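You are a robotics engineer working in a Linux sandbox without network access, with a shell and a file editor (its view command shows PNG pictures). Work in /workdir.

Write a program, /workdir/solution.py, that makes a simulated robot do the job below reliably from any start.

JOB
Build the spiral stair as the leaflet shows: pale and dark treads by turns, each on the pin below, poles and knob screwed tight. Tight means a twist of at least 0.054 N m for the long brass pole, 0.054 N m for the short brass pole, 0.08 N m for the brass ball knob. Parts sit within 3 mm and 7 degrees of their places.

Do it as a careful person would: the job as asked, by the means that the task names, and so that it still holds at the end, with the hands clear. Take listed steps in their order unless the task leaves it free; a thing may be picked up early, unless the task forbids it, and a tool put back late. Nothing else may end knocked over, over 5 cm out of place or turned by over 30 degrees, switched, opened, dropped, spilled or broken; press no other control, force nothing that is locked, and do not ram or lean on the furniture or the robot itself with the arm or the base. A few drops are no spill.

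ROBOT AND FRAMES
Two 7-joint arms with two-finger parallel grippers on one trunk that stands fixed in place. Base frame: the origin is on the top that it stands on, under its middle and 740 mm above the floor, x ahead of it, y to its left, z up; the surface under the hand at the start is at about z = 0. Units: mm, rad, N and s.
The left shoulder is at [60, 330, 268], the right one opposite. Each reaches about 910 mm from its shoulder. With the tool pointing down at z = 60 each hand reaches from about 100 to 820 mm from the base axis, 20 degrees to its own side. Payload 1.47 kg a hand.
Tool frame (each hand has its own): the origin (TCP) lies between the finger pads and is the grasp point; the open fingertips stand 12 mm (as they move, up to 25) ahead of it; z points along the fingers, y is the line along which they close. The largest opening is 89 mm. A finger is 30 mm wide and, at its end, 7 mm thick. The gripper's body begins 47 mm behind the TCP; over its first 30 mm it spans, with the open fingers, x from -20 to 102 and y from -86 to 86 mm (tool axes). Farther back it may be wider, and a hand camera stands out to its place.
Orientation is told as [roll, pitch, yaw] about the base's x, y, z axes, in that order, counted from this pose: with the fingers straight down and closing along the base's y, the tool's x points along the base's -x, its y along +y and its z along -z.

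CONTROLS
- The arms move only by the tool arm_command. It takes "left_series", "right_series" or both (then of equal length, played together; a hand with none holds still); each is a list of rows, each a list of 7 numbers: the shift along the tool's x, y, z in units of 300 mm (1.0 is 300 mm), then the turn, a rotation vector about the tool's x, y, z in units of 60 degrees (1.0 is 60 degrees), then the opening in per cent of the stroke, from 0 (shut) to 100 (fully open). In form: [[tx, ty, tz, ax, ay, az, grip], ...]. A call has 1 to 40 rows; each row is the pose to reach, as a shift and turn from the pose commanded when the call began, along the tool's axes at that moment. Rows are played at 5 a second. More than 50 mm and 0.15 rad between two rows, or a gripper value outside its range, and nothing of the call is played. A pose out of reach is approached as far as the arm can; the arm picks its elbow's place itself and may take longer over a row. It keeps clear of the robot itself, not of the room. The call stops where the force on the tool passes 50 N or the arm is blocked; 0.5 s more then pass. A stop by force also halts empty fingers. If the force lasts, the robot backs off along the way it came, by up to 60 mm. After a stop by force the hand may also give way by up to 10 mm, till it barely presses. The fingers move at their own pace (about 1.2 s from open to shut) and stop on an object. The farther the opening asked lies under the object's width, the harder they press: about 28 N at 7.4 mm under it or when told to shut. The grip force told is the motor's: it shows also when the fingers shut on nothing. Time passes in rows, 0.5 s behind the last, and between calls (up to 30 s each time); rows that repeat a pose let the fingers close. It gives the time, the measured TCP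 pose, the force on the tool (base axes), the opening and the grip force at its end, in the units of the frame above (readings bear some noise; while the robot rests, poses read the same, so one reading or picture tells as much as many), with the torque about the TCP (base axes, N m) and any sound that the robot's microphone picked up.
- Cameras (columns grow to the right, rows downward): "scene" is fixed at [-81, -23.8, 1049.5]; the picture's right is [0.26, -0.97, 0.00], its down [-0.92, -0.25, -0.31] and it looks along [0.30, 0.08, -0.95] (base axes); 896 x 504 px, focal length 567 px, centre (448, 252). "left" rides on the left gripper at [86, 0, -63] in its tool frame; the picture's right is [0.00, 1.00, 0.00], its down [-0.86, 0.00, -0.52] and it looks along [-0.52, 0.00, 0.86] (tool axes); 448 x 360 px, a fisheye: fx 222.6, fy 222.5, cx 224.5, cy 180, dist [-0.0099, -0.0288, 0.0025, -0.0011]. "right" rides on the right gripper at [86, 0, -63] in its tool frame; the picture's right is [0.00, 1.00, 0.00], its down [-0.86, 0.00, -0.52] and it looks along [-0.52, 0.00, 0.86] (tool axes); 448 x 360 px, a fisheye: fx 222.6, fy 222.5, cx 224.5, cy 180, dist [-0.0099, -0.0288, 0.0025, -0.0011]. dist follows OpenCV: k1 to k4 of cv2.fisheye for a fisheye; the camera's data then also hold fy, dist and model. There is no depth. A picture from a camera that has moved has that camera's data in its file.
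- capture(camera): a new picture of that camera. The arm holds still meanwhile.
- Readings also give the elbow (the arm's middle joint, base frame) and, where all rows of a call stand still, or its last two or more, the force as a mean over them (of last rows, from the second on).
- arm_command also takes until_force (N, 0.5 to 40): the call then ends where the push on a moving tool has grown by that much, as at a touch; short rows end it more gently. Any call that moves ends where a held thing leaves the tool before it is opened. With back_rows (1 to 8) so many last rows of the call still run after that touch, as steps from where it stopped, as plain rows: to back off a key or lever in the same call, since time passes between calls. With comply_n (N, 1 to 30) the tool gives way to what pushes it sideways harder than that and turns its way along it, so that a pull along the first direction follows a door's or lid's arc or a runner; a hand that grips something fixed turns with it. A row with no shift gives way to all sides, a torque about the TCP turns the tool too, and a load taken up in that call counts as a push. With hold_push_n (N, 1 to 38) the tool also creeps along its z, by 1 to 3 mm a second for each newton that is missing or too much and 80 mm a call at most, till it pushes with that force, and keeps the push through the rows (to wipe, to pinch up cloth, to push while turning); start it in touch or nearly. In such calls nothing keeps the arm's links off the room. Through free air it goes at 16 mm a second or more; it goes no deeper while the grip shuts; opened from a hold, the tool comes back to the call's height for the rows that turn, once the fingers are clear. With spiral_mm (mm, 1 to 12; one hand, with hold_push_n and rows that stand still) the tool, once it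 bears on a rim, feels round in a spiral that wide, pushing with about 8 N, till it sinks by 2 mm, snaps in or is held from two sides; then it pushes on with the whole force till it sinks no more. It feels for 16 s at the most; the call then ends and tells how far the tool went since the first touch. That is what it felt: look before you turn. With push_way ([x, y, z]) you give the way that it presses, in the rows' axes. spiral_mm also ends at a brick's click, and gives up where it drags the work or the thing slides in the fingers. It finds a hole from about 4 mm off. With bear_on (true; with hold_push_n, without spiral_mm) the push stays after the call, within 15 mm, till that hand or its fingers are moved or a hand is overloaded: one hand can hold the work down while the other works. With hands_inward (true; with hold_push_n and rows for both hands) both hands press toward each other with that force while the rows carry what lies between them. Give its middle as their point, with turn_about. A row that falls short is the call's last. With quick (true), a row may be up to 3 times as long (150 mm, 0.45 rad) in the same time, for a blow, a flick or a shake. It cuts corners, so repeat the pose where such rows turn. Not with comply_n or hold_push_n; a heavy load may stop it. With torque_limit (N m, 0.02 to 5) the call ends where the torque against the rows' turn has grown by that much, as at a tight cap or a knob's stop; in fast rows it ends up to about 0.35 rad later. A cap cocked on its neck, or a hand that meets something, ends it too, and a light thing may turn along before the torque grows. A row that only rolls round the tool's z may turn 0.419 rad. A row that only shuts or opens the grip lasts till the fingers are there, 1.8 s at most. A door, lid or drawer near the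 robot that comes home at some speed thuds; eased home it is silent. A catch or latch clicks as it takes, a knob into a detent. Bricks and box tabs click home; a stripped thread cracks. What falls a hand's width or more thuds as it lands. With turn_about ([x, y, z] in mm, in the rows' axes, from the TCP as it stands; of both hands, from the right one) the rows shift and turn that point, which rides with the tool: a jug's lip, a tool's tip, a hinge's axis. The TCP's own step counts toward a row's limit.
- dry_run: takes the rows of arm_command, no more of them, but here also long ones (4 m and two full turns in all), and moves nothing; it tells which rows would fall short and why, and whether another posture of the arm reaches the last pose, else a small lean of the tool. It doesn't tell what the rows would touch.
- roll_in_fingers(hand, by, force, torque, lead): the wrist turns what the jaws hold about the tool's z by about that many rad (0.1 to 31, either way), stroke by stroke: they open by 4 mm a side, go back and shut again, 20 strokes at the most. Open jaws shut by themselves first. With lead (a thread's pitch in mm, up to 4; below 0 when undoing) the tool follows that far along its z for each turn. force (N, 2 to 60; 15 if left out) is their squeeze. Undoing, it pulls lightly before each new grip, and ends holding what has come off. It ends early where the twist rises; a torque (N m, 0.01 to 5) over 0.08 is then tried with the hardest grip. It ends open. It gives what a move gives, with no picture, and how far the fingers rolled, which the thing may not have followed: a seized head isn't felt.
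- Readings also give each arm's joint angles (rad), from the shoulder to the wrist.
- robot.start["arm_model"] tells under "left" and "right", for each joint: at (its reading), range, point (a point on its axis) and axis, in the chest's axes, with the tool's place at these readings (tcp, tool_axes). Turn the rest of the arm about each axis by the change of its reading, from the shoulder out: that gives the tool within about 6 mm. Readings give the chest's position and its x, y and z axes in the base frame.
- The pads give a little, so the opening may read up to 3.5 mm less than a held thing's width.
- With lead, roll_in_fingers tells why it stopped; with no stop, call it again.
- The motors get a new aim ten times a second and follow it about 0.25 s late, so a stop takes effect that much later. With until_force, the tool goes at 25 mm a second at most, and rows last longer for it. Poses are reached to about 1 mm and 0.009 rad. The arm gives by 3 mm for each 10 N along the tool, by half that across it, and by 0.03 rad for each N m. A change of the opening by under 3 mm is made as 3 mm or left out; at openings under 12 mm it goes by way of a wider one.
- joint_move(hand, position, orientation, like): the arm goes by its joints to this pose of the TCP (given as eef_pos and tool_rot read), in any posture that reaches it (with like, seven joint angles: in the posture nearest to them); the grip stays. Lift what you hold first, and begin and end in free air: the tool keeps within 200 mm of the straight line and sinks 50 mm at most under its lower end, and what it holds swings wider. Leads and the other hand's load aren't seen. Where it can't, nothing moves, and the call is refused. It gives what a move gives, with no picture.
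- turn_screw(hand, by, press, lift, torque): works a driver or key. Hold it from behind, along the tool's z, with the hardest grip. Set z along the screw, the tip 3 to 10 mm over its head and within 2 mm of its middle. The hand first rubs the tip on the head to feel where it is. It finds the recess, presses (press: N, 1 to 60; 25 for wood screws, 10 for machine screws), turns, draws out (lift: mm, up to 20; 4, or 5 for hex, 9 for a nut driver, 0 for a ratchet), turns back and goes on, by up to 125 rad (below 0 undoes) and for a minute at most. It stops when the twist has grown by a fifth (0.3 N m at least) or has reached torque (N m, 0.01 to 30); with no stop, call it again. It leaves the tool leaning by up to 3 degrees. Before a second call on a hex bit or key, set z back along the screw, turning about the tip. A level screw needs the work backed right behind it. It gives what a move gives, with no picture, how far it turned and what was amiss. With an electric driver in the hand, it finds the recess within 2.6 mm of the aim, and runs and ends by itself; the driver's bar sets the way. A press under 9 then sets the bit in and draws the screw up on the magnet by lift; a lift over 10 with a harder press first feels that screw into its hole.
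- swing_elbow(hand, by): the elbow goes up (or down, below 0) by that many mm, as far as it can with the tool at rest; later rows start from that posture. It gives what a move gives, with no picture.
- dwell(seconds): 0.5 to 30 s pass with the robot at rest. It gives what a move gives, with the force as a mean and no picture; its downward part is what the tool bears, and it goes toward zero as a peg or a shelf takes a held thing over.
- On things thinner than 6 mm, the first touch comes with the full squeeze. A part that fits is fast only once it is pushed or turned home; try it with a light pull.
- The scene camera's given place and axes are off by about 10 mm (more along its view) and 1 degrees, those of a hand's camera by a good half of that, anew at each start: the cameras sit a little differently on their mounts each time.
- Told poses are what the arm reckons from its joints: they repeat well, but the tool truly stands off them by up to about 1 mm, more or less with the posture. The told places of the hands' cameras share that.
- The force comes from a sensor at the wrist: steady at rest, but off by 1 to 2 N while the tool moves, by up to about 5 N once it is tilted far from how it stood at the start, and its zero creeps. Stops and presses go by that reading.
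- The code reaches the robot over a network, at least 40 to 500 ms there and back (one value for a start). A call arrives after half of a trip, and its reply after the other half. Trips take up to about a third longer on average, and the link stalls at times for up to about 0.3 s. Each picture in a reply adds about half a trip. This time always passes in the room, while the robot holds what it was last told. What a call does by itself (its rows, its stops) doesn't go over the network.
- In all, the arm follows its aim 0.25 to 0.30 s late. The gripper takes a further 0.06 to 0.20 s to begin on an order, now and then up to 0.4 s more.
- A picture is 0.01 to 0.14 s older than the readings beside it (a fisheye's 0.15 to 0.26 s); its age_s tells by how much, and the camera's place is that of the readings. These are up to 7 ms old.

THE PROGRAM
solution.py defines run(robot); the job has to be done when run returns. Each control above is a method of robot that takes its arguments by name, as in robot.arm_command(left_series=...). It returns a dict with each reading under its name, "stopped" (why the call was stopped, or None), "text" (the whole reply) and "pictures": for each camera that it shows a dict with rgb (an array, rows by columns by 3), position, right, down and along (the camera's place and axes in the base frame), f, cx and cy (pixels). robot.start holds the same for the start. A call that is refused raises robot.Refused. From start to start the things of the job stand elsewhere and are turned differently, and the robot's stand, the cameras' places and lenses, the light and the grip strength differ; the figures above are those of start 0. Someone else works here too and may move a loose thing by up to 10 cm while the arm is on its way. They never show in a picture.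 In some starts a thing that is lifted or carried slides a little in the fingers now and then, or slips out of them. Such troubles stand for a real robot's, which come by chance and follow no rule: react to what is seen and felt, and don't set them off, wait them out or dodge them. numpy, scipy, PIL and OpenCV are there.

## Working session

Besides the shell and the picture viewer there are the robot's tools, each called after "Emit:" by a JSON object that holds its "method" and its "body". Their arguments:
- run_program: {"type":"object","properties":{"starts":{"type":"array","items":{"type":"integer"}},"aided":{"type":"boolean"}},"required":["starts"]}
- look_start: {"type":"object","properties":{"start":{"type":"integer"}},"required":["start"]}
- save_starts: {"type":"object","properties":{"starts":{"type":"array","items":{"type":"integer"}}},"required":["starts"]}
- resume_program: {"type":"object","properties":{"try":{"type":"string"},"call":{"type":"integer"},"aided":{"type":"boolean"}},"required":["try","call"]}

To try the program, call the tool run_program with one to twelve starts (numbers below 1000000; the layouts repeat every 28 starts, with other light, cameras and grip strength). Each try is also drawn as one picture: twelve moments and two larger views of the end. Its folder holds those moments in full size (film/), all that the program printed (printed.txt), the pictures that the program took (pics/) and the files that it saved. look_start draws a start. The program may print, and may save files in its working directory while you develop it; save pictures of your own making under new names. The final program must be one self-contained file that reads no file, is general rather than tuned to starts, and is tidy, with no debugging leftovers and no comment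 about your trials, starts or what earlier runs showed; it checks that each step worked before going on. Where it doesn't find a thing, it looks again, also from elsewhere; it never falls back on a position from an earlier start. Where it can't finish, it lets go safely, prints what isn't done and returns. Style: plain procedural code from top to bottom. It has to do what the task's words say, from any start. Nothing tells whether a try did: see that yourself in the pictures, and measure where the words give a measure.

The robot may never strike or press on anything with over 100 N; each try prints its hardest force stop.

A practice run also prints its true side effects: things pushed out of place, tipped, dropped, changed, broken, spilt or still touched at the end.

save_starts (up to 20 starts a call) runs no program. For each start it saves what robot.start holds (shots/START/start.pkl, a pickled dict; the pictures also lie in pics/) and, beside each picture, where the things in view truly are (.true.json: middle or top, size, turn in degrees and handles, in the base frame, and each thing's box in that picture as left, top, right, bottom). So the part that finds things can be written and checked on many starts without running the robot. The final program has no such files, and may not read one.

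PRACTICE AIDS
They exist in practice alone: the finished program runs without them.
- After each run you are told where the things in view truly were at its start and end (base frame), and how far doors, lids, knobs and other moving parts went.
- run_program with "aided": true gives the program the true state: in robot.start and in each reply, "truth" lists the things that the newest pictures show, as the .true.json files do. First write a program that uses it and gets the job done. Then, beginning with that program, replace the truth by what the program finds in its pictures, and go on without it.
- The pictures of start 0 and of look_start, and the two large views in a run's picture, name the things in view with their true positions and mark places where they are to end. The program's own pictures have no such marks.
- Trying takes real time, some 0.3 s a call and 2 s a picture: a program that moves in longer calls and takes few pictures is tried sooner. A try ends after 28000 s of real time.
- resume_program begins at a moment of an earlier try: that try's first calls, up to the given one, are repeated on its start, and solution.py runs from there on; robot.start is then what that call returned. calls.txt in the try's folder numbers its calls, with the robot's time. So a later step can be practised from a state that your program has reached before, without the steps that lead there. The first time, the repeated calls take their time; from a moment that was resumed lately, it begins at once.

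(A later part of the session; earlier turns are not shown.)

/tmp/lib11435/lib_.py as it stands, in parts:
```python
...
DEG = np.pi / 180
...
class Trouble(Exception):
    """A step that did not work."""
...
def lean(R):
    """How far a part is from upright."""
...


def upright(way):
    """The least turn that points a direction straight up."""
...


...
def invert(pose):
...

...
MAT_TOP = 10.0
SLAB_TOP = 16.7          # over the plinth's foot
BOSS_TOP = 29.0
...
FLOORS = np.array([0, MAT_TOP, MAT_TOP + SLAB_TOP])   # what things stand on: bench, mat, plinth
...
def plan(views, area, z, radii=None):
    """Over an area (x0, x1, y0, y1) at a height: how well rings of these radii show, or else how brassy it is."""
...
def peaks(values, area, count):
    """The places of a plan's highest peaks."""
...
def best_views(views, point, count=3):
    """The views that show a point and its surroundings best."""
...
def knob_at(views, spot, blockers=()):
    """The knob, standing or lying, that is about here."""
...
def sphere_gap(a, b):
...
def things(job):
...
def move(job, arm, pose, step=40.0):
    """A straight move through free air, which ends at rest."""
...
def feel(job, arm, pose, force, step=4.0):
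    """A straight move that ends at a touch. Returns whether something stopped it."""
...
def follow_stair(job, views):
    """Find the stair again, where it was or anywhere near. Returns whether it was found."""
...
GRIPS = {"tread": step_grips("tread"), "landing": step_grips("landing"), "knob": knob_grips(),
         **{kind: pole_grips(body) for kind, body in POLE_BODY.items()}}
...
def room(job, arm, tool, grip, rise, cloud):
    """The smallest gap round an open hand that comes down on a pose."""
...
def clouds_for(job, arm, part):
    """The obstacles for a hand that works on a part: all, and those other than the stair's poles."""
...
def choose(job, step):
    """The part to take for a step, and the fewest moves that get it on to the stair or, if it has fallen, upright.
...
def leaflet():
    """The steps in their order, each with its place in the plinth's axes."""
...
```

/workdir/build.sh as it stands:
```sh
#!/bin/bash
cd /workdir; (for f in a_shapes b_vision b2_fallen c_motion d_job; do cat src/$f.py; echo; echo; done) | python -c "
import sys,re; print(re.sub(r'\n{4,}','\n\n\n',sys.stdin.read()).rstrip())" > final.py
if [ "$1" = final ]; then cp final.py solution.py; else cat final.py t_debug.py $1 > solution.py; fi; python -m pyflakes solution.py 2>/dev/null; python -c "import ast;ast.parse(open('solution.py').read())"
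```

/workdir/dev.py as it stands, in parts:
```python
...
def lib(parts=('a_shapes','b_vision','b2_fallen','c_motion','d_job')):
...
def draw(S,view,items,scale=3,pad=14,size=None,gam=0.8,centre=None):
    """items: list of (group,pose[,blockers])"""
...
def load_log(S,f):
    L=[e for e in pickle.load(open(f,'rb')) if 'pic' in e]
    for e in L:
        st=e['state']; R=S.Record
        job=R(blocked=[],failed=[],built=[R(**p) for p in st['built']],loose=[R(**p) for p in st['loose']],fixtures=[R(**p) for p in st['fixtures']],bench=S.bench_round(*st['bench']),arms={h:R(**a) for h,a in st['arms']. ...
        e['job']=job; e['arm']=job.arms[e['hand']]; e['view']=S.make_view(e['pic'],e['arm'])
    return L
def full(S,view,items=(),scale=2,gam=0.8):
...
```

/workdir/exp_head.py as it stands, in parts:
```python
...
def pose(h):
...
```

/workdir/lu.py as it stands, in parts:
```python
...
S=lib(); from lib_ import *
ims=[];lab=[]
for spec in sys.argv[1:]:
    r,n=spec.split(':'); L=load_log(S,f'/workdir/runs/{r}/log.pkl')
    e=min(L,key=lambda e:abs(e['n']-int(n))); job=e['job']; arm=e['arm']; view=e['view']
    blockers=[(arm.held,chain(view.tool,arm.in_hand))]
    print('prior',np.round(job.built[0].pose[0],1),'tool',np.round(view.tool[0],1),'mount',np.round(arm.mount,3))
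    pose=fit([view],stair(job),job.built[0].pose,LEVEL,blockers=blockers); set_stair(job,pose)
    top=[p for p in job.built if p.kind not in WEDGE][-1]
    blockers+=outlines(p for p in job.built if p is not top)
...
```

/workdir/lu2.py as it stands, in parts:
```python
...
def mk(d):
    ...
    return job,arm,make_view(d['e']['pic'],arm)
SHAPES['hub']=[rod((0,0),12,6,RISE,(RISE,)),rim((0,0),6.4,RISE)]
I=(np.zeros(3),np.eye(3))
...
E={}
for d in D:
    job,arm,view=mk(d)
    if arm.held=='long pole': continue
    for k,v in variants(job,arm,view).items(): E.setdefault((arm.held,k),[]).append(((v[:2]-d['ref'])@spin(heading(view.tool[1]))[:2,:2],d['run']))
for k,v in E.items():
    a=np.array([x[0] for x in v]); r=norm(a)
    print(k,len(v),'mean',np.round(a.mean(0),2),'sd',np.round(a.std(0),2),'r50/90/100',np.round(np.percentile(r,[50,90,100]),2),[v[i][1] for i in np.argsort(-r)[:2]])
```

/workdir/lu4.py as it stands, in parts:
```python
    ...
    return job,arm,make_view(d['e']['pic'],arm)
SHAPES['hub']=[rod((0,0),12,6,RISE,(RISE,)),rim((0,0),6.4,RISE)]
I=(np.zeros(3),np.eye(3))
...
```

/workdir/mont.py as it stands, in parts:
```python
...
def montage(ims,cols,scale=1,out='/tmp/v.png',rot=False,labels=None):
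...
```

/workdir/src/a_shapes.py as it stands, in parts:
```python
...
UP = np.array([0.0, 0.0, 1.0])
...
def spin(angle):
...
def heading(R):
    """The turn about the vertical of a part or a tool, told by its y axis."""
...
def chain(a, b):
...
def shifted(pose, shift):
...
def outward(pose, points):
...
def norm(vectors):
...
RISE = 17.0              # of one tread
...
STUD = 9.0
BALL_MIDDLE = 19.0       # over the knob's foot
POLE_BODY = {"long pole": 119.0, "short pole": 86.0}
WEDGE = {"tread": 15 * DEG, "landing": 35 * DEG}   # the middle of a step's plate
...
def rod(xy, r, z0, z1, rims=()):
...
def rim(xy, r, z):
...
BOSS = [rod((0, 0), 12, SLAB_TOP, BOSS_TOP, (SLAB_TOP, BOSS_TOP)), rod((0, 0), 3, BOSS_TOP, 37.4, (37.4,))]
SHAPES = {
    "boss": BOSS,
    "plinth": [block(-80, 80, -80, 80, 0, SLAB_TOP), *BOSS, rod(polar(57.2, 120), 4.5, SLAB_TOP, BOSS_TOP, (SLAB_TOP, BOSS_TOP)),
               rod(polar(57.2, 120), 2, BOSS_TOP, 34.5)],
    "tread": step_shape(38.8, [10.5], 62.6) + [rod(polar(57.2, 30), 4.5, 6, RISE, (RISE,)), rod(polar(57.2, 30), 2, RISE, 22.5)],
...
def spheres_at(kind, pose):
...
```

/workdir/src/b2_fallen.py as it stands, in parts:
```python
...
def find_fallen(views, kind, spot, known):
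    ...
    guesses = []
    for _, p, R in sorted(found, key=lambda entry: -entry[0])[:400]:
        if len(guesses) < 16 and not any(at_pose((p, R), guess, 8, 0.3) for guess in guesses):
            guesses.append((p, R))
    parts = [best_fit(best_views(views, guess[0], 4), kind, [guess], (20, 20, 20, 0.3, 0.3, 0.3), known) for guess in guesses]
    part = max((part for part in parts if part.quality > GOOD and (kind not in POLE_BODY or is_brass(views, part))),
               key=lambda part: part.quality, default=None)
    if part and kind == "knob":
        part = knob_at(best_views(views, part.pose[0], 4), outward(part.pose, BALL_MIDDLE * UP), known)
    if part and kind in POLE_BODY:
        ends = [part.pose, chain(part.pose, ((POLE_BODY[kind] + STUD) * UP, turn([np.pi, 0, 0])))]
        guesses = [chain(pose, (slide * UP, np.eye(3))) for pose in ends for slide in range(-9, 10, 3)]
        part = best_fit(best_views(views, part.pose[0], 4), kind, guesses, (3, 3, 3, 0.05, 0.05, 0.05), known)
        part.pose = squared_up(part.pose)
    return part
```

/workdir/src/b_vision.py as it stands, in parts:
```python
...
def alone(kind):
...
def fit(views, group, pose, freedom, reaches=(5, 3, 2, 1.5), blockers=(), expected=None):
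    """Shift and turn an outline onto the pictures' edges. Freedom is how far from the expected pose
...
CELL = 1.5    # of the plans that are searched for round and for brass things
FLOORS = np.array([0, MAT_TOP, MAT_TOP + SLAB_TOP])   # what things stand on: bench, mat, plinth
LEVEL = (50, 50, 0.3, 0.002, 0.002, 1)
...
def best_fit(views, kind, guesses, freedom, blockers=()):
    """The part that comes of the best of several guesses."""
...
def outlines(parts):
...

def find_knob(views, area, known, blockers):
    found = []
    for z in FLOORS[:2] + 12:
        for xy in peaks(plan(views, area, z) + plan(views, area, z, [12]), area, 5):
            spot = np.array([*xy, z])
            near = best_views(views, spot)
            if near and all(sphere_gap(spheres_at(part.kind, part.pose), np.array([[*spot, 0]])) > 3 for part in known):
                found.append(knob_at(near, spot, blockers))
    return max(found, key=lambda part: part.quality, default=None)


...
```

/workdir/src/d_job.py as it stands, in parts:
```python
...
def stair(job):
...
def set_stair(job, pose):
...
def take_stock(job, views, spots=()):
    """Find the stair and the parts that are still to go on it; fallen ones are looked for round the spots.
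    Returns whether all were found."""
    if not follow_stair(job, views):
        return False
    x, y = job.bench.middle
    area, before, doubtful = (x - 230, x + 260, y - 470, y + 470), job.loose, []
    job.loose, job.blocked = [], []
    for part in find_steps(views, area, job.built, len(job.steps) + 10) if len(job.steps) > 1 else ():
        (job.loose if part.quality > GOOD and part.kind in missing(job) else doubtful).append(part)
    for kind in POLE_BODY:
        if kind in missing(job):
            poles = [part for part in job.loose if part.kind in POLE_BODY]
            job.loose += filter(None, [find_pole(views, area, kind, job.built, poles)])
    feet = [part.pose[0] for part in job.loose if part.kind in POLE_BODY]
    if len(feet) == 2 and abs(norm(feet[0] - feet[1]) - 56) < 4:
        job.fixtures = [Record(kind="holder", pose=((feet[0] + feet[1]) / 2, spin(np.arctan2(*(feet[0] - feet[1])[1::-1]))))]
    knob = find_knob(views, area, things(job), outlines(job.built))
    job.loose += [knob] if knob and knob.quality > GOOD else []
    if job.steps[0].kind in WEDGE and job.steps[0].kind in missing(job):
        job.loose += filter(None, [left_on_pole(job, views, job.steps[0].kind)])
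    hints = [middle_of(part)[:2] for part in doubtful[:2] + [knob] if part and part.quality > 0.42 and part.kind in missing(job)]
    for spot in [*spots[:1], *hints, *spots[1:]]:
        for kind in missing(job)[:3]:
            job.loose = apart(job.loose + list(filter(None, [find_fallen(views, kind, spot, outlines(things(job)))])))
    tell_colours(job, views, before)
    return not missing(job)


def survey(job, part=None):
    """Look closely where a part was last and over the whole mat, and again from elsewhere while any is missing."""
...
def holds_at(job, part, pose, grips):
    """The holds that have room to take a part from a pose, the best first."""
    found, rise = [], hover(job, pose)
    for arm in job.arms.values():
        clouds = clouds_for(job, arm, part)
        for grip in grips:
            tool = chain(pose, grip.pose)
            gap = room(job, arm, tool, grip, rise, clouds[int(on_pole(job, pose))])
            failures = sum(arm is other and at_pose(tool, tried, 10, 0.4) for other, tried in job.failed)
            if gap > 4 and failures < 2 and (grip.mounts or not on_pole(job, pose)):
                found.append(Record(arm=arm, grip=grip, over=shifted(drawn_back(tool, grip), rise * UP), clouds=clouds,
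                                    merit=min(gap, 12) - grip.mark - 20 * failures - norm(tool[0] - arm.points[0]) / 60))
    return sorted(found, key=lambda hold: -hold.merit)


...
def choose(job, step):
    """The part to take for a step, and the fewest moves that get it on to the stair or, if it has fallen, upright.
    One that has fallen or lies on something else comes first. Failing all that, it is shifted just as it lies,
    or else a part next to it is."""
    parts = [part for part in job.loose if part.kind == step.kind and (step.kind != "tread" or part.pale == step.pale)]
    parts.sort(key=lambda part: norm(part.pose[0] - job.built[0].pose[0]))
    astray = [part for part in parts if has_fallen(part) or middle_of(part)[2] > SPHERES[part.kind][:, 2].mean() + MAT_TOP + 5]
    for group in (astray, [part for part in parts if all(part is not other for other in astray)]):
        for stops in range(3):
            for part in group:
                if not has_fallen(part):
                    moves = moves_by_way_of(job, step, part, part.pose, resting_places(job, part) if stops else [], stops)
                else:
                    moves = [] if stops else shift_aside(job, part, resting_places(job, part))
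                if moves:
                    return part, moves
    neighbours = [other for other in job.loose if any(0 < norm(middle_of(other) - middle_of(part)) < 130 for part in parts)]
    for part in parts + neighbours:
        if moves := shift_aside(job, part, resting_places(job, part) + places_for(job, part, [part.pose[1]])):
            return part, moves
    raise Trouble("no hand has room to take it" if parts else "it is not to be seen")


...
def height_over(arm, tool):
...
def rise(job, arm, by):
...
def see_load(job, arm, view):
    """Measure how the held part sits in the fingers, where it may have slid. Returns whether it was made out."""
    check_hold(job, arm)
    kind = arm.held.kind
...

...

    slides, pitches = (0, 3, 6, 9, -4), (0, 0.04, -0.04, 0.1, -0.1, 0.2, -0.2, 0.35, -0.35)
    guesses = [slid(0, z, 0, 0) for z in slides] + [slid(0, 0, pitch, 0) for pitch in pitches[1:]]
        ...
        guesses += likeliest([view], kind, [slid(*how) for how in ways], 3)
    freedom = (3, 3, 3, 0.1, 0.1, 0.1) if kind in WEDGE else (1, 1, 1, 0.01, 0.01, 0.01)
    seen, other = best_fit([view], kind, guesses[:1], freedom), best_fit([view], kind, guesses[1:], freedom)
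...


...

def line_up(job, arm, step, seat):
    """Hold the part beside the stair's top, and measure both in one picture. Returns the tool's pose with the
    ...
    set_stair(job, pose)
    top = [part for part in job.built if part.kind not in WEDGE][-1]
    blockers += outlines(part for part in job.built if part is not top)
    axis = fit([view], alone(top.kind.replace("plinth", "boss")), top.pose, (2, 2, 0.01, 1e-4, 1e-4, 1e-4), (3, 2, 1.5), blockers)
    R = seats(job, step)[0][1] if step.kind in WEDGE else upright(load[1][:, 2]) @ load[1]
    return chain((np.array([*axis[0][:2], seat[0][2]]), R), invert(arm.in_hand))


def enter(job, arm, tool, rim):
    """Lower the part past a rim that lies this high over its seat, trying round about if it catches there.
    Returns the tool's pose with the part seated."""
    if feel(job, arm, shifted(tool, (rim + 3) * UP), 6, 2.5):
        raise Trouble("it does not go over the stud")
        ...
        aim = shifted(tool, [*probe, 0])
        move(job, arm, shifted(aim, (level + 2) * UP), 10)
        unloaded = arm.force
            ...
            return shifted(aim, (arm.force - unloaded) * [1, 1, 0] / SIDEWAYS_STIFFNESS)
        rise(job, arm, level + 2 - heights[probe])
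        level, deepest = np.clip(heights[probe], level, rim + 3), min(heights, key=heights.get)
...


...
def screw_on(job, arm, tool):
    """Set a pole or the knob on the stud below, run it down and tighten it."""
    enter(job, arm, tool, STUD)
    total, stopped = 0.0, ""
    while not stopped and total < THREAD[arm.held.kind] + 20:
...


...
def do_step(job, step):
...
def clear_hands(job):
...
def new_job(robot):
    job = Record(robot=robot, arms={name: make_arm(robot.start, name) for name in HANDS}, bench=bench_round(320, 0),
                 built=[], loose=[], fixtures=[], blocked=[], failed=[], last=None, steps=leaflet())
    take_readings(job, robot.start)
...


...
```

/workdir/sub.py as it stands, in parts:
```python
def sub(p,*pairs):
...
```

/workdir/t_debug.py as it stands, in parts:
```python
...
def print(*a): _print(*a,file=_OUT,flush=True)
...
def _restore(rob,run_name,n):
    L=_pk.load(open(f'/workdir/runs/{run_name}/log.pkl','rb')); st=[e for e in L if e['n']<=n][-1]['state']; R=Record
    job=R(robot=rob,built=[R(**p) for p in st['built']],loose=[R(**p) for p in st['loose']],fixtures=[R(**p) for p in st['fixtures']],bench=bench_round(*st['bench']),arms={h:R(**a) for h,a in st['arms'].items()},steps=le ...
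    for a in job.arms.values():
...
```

```bash
cd /workdir && cp -r src src_040 && python - <<'EOF'
from sub import sub
sub('src/a_shapes.py','''    "boss": BOSS,
''','''    "boss": BOSS,
    "hub": [rod((0, 0), 12, 6, RISE, (RISE,)), rim((0, 0), 6.4, RISE)],
''')
sub('src/d_job.py','''def line_up(job, arm, step, seat):''','''def see_axis(job, step, view, blockers):
    """Where the stair's axis stands at its top. A step goes by the pole, a round part by the boss or hub round the stud."""
    top = [part for part in job.built if part.kind in POLE_BODY][-1] if step.kind in WEDGE else job.built[-1]
    blockers, freedom = blockers + outlines(part for part in job.built if part is not top), (2, 2, 0.01, 1e-4, 1e-4, 1e-4)
    if step.kind in WEDGE:
        return fit([view], alone(top.kind), top.pose, freedom, (3, 2, 1.5), blockers)[0][:2]
    guesses = [shifted(top.pose, [x, y, 0]) for x, y in product((0, -2, 2), repeat=2)]
    return best_fit([view], "hub" if top.kind in WEDGE else "boss", guesses, freedom, blockers).pose[0][:2]


def line_up(job, arm, step, seat):''',
'''    top = [part for part in job.built if part.kind not in WEDGE][-1]
    blockers += outlines(part for part in job.built if part is not top)
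    axis = fit([view], alone(top.kind.replace("plinth", "boss")), top.pose, (2, 2, 0.01, 1e-4, 1e-4, 1e-4), (3, 2, 1.5), blockers)
''','',
'''(np.array([*axis[0][:2], seat[0][2]]), R)''','''(np.array([*see_axis(job, step, view, blockers), seat[0][2]]), R)''',
'''shifted(tool, (rim + 3) * UP), 6, 2.5)''','''shifted(tool, (rim + 5) * UP), 6, 2.5)''',
'''shifted(aim, (level + 2) * UP), 10)''','''shifted(aim, (level + 4) * UP), 10)''',
'''rise(job, arm, level + 2 - heights[probe])''','''rise(job, arm, level + 4 - heights[probe])''',
'''    enter(job, arm, tool, STUD)
''','''    tool = enter(job, arm, tool, STUD)
    move(job, arm, shifted(tool, (height_over(arm, tool) + 1.5) * UP), 5)   # takes off any sideways load, which would cock it
    feel(job, arm, tool, 4, 0.5)
''',
'''    slides, pitches = (0, 3, 6, 9, -4), (0,''','''    slides, pitches = (0, 3, 6, 9) + (-4,) * (kind in WEDGE), (0,''',
'''else (1, 1, 1, 0.01, 0.01, 0.01)''','''else (1, 1, 0.1, 0.01, 0.01, 0.01)''')
sub('src/b_vision.py','''def find_knob(views, area, known, blockers):''','''def vacant(spot, known):
    """Whether a spot lies outside all the known outlines."""
    return all(sphere_gap(spheres_at(kind, pose), np.array([[*spot, 0]])) > 3 for kind, pose in known)


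def find_knob(views, area, known, blockers):''',
'''near and all(sphere_gap(spheres_at(part.kind, part.pose), np.array([[*spot, 0]])) > 3 for part in known):''','''near and vacant(spot, known):''')
sub('src/d_job.py','''find_knob(views, area, things(job), outlines(job.built))''','''find_knob(views, area, outlines(things(job)), outlines(job.built))''')
sub('src/b2_fallen.py','''outward(part.pose, BALL_MIDDLE * UP), known)
''','''outward(part.pose, BALL_MIDDLE * UP), known)
        return part if vacant(outward(part.pose, BALL_MIDDLE * UP), known) else None
''')
s=open('lu2.py').read()
s=s[:s.index('SHAPES[\'hub\']')]+'''
E={}
for d in D:
    job,arm,view=mk(d); kind=arm.held; arm.held=Record(kind=kind); before=arm.in_hand
    see_load(job,arm,view); bl=[(kind,chain(view.tool,arm.in_hand))]
    set_stair(job,fit([view],stair(job),job.built[0].pose,LEVEL,blockers=bl))
    xy=see_axis(job,Record(kind=kind),view,bl); H=spin(heading(view.tool[1]))[:2,:2]
    E.setdefault(kind,[]).append([*((xy-d['ref'])@H),*((d['axis'][:2]-d['ref'])@H),(arm.in_hand[0]-before[0])[2]])
for k,v in E.items():
    a=np.array(v); print(k,len(v),'mean',np.round(a.mean(0),2),'sd',np.round(a.std(0),2),'new r',np.round(np.percentile(norm(a[:,:2]),[50,90,100]),1),'old r',np.round(np.percentile(norm(a[:,2:4]),[50,90,100]),1),'dz',a[:,4].min().round(1),a[:,4].max().round(1))
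'''
open('lu5.py','w').write(s)
EOF
python lu5.py
```

```text
long pole 61 mean [-0.79 -0.27 -0.82 -0.27 -0.01] sd [0.66 0.77 0.65 0.77 0.02] new r [1.  2.1 2.4] old r [1.1 2.1 2.4] dz -0.1 0.0
short pole 60 mean [-1.58  0.22 -0.64  0.29  0.03] sd [0.89 0.74 1.12 1.48 0.39] new r [1.7 2.8 3.8] old r [1.7 3.  4.1] dz -0.3 3.0
knob 58 mean [ 0.23 -0.06  0.17  0.31  0.  ] sd [0.94 0.89 1.23 1.02 0.  ] new r [1. 2. 3.] old r [1.3 2.5 3.4] dz 0.0 0.0
```

```bash
cd /workdir && python - <<'EOF'
s=open('lu2.py').read()
s=s[:s.index('SHAPES[\'hub\']')]+'''
ims=[];lab=[]
for d in [d for d in D if d['e']['state']['arms'][d['e']['hand']]['held']=='short pole'][10:50:10]:
    job,arm,view=mk(d); kind=arm.held; arm.held=Record(kind=kind); see_load(job,arm,view); load=chain(view.tool,arm.in_hand)
    ims.append(np.ascontiguousarray(draw(S,view,[(alone(kind),load)],size=760,pad=12))); lab.append(d['run'])
    print(d['run'],np.round(arm.in_hand[0],1),np.round(view.tool[0],1),[t['centre'] for t in d['e']['truth'] if 'short' in t['name']],np.round(outward(load,47.5*UP),1))
cv2.imwrite('/tmp/v.png',np.hstack([i[:755] for i in ims])[...,::-1])
'''
open('lu6.py','w').write(s)
EOF
python lu6.py
```

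```text
032_start65 [-0.5  0.4 77.5] [343.2 -69.6 254.4] [[342.0, -70.0, 225.0]] [343.7 -68.4 224.3]
034_start72 [-0.3  0.2 77. ] [345.  -70.5 254.7] [[344.0, -71.0, 225.0]] [345.1 -69.9 225.2]
038_start117 [ 0.8 -0.1 77.3] [ 347.4 -180.1  254.4] [[346.0, -180.0, 225.0]] [ 348.6 -179.8  224.6]
039_start125 [-0.5 -0.6 77.2] [293.2 -18.4 254.8] [[292.0, -19.0, 225.0]] [293.8 -18.5 225. ]
```

View /tmp/v.png

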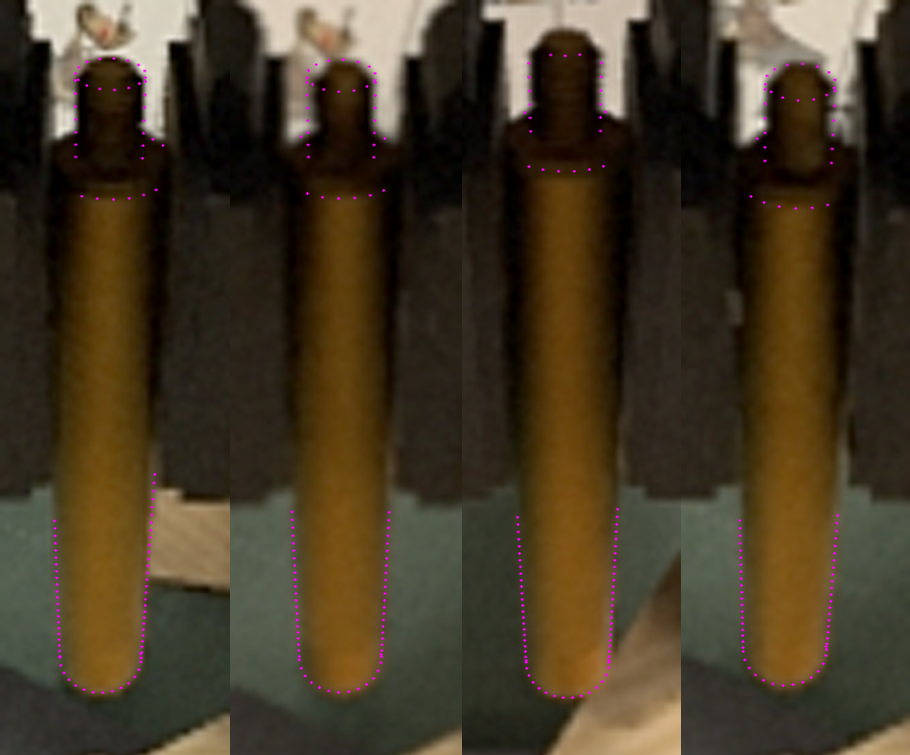

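```bash
cd /workdir && python - <<'EOF'
s=open('lu2.py').read()
s=s[:s.index('SHAPES[\'hub\']')]+'''
E={}
for d in D:
    job,arm,view=mk(d); H=spin(heading(view.tool[1]))[:2,:2]; kind=arm.held
    if kind=='knob': continue
    before=arm.in_hand; prior=chain(view.tool,before)
    G=[shifted(prior,[0,0,-z]) for z in (0,3,6,9,-4)]
    a,b=best_fit([view],kind,G[:1],(1,1,1,.01,.01,.01)),best_fit([view],kind,G[1:],(1,1,1,.01,.01,.01)); old=chain(invert(view.tool),(b if b.quality>a.quality+.04 else a).pose)
    bl=[(kind,prior)]; set_stair(job,fit([view],stair(job),job.built[0].pose,LEVEL,blockers=bl)); axis=see_axis(job,Record(kind=kind),view,bl)
    load=chain(view.tool,old); refp=chain((np.array([*d['ref'],0]),upright(load[1][:,2])@load[1]),invert(old))
    for fr in ((1,1,.1,.01,.01,.01),(2,2,.1,.03,.03,.01),(3,3,.1,.06,.06,.01),(2,2,.5,.03,.03,.01)):
        r=best_fit([view],kind,[prior],fr); ih=chain(invert(view.tool),r.pose); foot=chain(refp,ih)[0][:2]
        E.setdefault((kind,fr),[]).append([*((axis-foot)@H),lean(r.pose[1])/DEG,r.quality])
for k,v in E.items():
    a=np.array(v); print(k,len(v),'mean',np.round(a.mean(0),2),'sd',np.round(a.std(0),2),'r50,90,100',np.round(np.percentile(norm(a[:,:2]),[50,90,100]),1))
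'''
open('lu4.py','w').write(s)
EOF
python lu4.py
```

```text
('long pole', (1, 1, 0.1, 0.01, 0.01, 0.01)) 61 mean [-0.88 -0.23  0.45  0.66] sd [0.61 0.77 0.24 0.06] r50,90,100 [1.  2.  2.9]
('long pole', (2, 2, 0.1, 0.03, 0.03, 0.01)) 61 mean [-0.76 -0.1   0.76  0.65] sd [0.71 0.78 0.58 0.06] r50,90,100 [1.2 1.8 2.7]
('long pole', (3, 3, 0.1, 0.06, 0.06, 0.01)) 61 mean [-0.78 -0.08  0.82  0.65] sd [0.73 0.78 0.66 0.06] r50,90,100 [1.1 1.8 2.7]
('long pole', (2, 2, 0.5, 0.03, 0.03, 0.01)) 61 mean [-0.8  -0.11  0.74  0.65] sd [0.71 0.78 0.56 0.06] r50,90,100 [1.2 1.8 2.8]
('short pole', (1, 1, 0.1, 0.01, 0.01, 0.01)) 60 mean [-1.76  0.24  0.51  0.65] sd [1.26 0.73 0.24 0.04] r50,90,100 [1.8 3.9 5.1]
('short pole', (2, 2, 0.1, 0.03, 0.03, 0.01)) 60 mean [-1.63  0.24  0.86  0.65] sd [1.26 0.72 0.43 0.05] r50,90,100 [1.7 3.8 5. ]
('short pole', (3, 3, 0.1, 0.06, 0.06, 0.01)) 60 mean [-1.61  0.24  0.89  0.65] sd [1.27 0.72 0.47 0.05] r50,90,100 [1.7 3.8 5. ]
('short pole', (2, 2, 0.5, 0.03, 0.03, 0.01)) 60 mean [-1.69  0.25  0.91  0.65] sd [1.25 0.72 0.42 0.05] r50,90,100 [1.8 3.9 5.1]
```

```bash
cd /workdir && cat > kl.py <<'EOF'
import sys; sys.path.insert(0,'/workdir')
from dev import *
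S=lib(); from lib_ import *
L=load_log(S,'/workdir/runs/040_start141/log.pkl')
E=[e for e in L if 596<e['n']<=642]; views=[e['view'] for e in E]; job=E[-1]['job']; job.steps=leaflet()[-1:]
print([(e['n'],e['hand'],np.round(e['view'].eye).tolist()) for e in E]); print([t for e in E for t in e['truth'] if 'knob' in t['name']][-1])
follow_stair(job,views); x,y,_=job.built[0].pose[0]
floor=MAT_TOP+BOSS_TOP+11*RISE+4.5; S.FLOORS=np.r_[FLOORS,floor]; area=(x-90,x+90,y-90,y+90); z=floor+12
for xy in peaks(plan(views,area,z)+plan(views,area,z,[12]),area,5):
    spot=np.array([*xy,z]); near=best_views(views,spot); k=knob_at(near,spot,outlines(job.built))
    print(spot,vacant(spot,outlines(job.built)),round(k.quality,2),np.round(outward(k.pose,15.5*UP),1),round(heading(k.pose[1])/DEG),round(lean(k.pose[1])/DEG))
    if k.quality>.5: best=k
job.loose=[best]
for a in job.arms.values(): a.held=None
try:
    part,moves=choose(job,job.steps[0]); print([(m.arm.name,m.grip.width,round(180-lean(m.grip.pose[1])/DEG),m.on_stair) for m in moves])
except Trouble as t: print(t)
import mock
b=[]
for arm in job.arms.values():
    cl=clouds_for(job,arm,best)
    for g in GRIPS['knob']:
        tool=chain(best.pose,g.pose); gap=room(job,arm,tool,g,75,cl[0])
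        if gap>-50: b.append((round(float(gap),1),arm.name,g.width,round(heading(tool[1])/DEG),round(180-lean(tool[1])/DEG)))
print(sorted(b)[::-1][:8])
montage([full(S,v,[(alone('knob'),best.pose)],scale=2) for v in best_views(views,best.pose[0],2)],2,.8)
EOF
python kl.py
```

```text
[(603, 'left', [261.0, -130.0, 357.0]), (610, 'left', [276.0, -131.0, 356.0]), (613, 'left', [377.0, -61.0, 276.0]), (617, 'left', [376.0, -201.0, 357.0]), (621, 'left', [326.0, -173.0, 416.0]), (625, 'left', [305.0, 88.0, 306.0]), (628, 'left', [386.0, 198.0, 306.0]), (635, 'right', [340.0, -106.0, 324.0]), (639, 'right', [337.0, -294.0, 314.0]), (642, 'right', [318.0, -445.0, 314.0])]
{'name': 'brass ball knob', 'centre': [305.0, -103.0, 242.0], 'size': [24.0, 24.0, 31.0], 'yaw': -126.0, 'tilt': 85, 'foot_top_z': [224.0, 259.0]}
[ 323.76027788 -129.0585112   242.5       ] False 0.21 [ 328.5 -128.3  241.9] -174 81
[ 307.26027788 -103.5585112   242.5       ] True 0.67 [ 305.2 -103.5  241.9] 151 81
[ 338.76027788 -106.5585112   242.5       ] True 0.15 [ 336.  -110.4  241.9] 61 81
[268.26027788 -64.5585112  242.5       ] True 0.18 [271.8 -68.2 242. ] 122 81
[ 362.76027788 -138.0585112   242.5       ] True 0.14 [ 366.8 -136.4  241.9] -167 81
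no hand has room to take it
[(0.7, 'right', 24, 136, 0), (0.7, 'right', 24, -44, 0), (0.7, 'left', 24, 136, 0), (0.7, 'left', 24, -44, 0), (-0.2, 'right', 24, 136, 30), (-0.2, 'right', 24, -44, 30), (-0.2, 'left', 24, 136, 30), (-0.2, 'left', 24, -44, 30)]
```

```bash
cd /workdir && python - <<'EOF'
from sub import sub
sub('src/b_vision.py','''FLOORS = np.array([0, MAT_TOP, MAT_TOP + SLAB_TOP])   # what things stand on: bench, mat, plinth''',
'''FLOORS = MAT_TOP + np.array([-MAT_TOP, 0, BOSS_TOP + 11 * RISE + 4.5, SLAB_TOP])   # bench, mat, landing and plinth''',
'''def find_knob(views, area, known, blockers):
    found = []
    for z in FLOORS[:2] + 12:''','''def find_knob(views, area, known, built):
    """The knob on the bench, on the mat or, once that is on the stair, on the landing."""
    found = []
    for z in FLOORS[:3 if built[-1].kind == "landing" else 2] + 12:''',
'''found.append(knob_at(near, spot, blockers))''','''found.append(knob_at(near, spot, outlines(built)))''')
sub('src/d_job.py','''outlines(things(job)), outlines(job.built))''','''outlines(things(job)), job.built)''',
'''if gap > 4 and failures < 2''','''if gap > job.margin and failures < 2''',
'''    or else a part next to it is."""''','''    or else a part next to it is; as a last resort the hand makes do with less room."""''',
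'''    raise Trouble("no hand has room''','''    if parts and job.margin:
        return choose(Record(**{**vars(job), "margin": 0}), step)
    raise Trouble("no hand has room''',
'''failed=[], last=None,''','''failed=[], last=None, margin=4,''')
sub('t_debug.py','failed=[],blocked=[],','failed=[],blocked=[],margin=4,')
sub('dev.py','job=R(blocked=[],','job=R(margin=4,blocked=[],')
s=open('kl.py').read()
s=s[:s.index('follow_stair')]+'''job.loose=[]; t=time.time(); print(take_stock(job,views),time.time()-t,[(np.round(p.pose[0],1),p.quality) for p in job.loose])
for a in job.arms.values(): a.held=None
part,moves=choose(job,job.steps[0]); print([(m.arm.name,m.grip.width,round(180-lean(m.grip.pose[1])/DEG),m.on_stair) for m in moves])
'''
open('kl2.py','w').write(s)
EOF
python kl2.py | tail -2; grep -n "FLOORS" src/*.py | cut -c1-140; grep -n "Record(robot\|new_job" mock*.py | head; cat > t_x.py <<'EOF'
def _run(rob):
    job=_restore(rob,'040_start141',600)
    for a in job.arms.values(): a.held=None; a.aim=a.pose
    knob=job.loose[0]; knob.pose=(np.array([347.,-130,200]),np.eye(3))
    survey(job,knob); do_step(job,job.steps[0]); print(job.steps.pop(0).name,'is on'); clear_hands(job)
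EOF
./build.sh t_x.py; sed -n 596,604p runs/040_start141/calls.txt | cut -c1-150
```

```text
True 23.218024969100952 [(array([ 318.6, -110.9,  239.5]), np.float64(0.6674269660347368))]
[('right', 24, 81, False), ('left', 24, 58, False), ('left', 24, 0, True)]
src/b_vision.py:250:FLOORS = MAT_TOP + np.array([-MAT_TOP, 0, BOSS_TOP + 11 * RISE + 4.5, SLAB_TOP])   # bench, mat, landing and plinth
src/b_vision.py:418:    floor = FLOORS[abs(FLOORS + 12 - spot[2]).argmin()]
src/b_vision.py:433:    for z in FLOORS[:3 if built[-1].kind == "landing" else 2] + 12:
596 1234.2 s arm_command
597 1236.0 s arm_command
598 1237.8 s joint_move
599 1239.3 s joint_move
600 1240.9 s joint_move
601 1242.4 s joint_move
602 1243.6 s arm_command
603 1243.7 s capture
604 1245.5 s arm_command
```

```bash
cd /workdir && sed -i "s/040_start141',600/040_start141',603/" t_x.py && ./build.sh t_x.py
```

```text
(no output)
```

Emit:
{"method": "resume_program", "body": {"try": "040_start141", "call": 603, "aided": true}}

```text
start 141: the program ran to its end; ended at 1594 s after 108 calls; force stops 0; side effects: none; picture: runs/041_start141/film.png
truly, at the start (base frame, mm): pale maple tread middle [256.0, -372.0, 42.0], turned -15.0 degrees; dark walnut tread middle [256.0, 28.0, 42.0], turned -15.0 degrees; pale maple tread middle [361.0, -272.0, 42.0], turned -15.0 degrees; dark walnut tread middle [506.0, 182.0, 42.0], turned 158.0 degrees; pale maple tread middle [470.0, -31.0, 42.0], turned 101.0 degrees; dark walnut tread middle [173.0, -218.0, 35.0], turned 60.0 degrees; pale maple tread middle [256.0, 128.0, 42.0], turned -15.0 degrees; dark walnut tread middle [361.0, -372.0, 42.0], turned -15.0 degrees; pale maple tread middle [472.0, -181.0, 42.0], turned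 -73.0 degrees; dark walnut tread middle [361.0, 128.0, 42.0], turned -15.0 degrees; pale maple tread middle [361.0, 28.0, 42.0], turned -15.0 degrees; railed landing middle [492.0, -449.0, 45.0], turned -73.0 degrees; long brass pole middle [438.0, 215.0, 74.0], turned 90.0 degrees; short brass pole middle [382.0, 215.0, 58.0], turned 90.0 degrees; brass ball knob middle [316.0, 234.0, 21.0], turned 175.0 degrees; slate plinth middle [325.0, -130.0, 29.0], turned -90.0 degrees
truly, at the end (base frame, mm): pale maple tread middle [324.0, -97.0, 240.0], turned 62.0 degrees; dark walnut tread middle [292.0, -129.0, 88.0], turned 150.0 degrees; pale maple tread middle [352.0, -112.0, 206.0], turned 2.0 degrees; dark walnut tread middle [309.0, -157.0, 122.0], turned -148.0 degrees; pale maple tread middle [297.0, -113.0, 71.0], turned 120.0 degrees; dark walnut tread middle [356.0, -128.0, 189.0], turned -28.0 degrees; pale maple tread middle [325.0, -161.0, 139.0], turned -118.0 degrees; dark walnut tread middle [340.0, -101.0, 223.0], turned 32.0 degrees; pale maple tread middle [352.0, -144.0, 172.0], turned -58.0 degrees; dark walnut tread middle [341.0, -156.0, 156.0], turned -88.0 degrees; pale maple tread middle [297.0, -145.0, 105.0], turned -179.0 degrees; railed landing middle [294.0, -102.0, 259.0], turned 92.0 degrees; short brass pole middle [324.0, -129.0, 206.0], turned 87.0 degrees; brass ball knob middle [324.0, -129.0, 261.0], turned -1.0 degrees; teal t-shirt middle [303.0, 395.0, 34.0], its own corners (two of the hem, then the upper outer ends) [[372.0, 395.0, 2.0], [316.0, 395.0, 1.0], [275.0, 489.0, 1.0], [362.0, 313.0, 5.0]], the middle of its top edge [212.0, 400.0, 2.0], 21% lying open; yellow duster middle [384.0, -645.0, 16.0], its own corners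 [[398.0, -672.0, 1.0], [309.0, -639.0, 1.0], [392.0, -696.0, 21.0], [520.0, -680.0, 1.0]], 28% lying open
END calls 711 real 449 left 0
```

```bash
cd /workdir && cut -c1-200 runs/041_start141/debug.txt | tail -16; ./build.sh
```

```text
  [641] choose knob: [318.4, -110.9, 239.5] y150.1 l81.0 14.3s right y178 l81 w24 to [411.1, 64.8, 19.0] y-0.0 l81.0 > left y180 l58 w24 to [316.0, 64.8, 10.0] y-0.0 l0.0 > left y-0 l0 w24
  [641] choose knob: [318.4, -110.9, 239.5] y150.1 l81.0 17.4s right y178 l81 w24 to [411.1, 64.8, 19.0] y-0.0 l81.0 > left y180 l58 w24 to [316.0, 64.8, 10.0] y-0.0 l0.0 > left y-0 l0 w24
  [651] pick_up [319.1, -110.8, 239.5] y150.6 l81.0 q0.57 w23.8
  [656] see_load q0.57/0.57 d[0.0, 0.0, 0.0] r[0.0, 0.0, 0.0] w23.8
  [659] feel True off [-0.2, 0.0, 6.6] F[0.7, 0.9, 0.6] w23.8
  [673] pick_up [410.5, 67.6, 19.0] y-6.4 l81.0 q0.66 w23.0
  [677] see_load q0.66/0.66 d[0.0, 0.0, 0.0] r[0.0, 0.0, 0.0] w23.0
  [680] feel True off [0.3, -0.3, 5.4] F[1.1, -0.8, 0.7] w23.0
  [694] pick_up [315.8, 64.3, 10.0] y0.4 l0.2 q0.69 w23.0
  [698] see_load q0.69/0.69 d[0.0, 0.0, 0.0] r[0.0, 0.0, 0.0] w23.0
  [698] line_up stair [323.4, -127.5, 10.0] y2.2 l0.0 axis [323.9, -129.6, 244.0] tool [323.8, -129.5, 278.5] y-0.2 l179.7
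  [702] feel True off [-0.3, 0.4, 6.1] F[1.4, -0.3, -0.5] w23.0
  [704] feel True off [-0.0, -0.3, 7.0] F[1.2, 0.4, 0.7] w23.0
    707 roll_in_fingers ['time: 1587.0', 'fingers rolled: 5.411', 'strokes: 4', 'stopped: the twist at the wrist rose to the torque asked for'] [323.6, -129.4, 279.4] [331.2, -530.2, 250.0]
knob is on
calls 711 real 449 robot 1593.5
```

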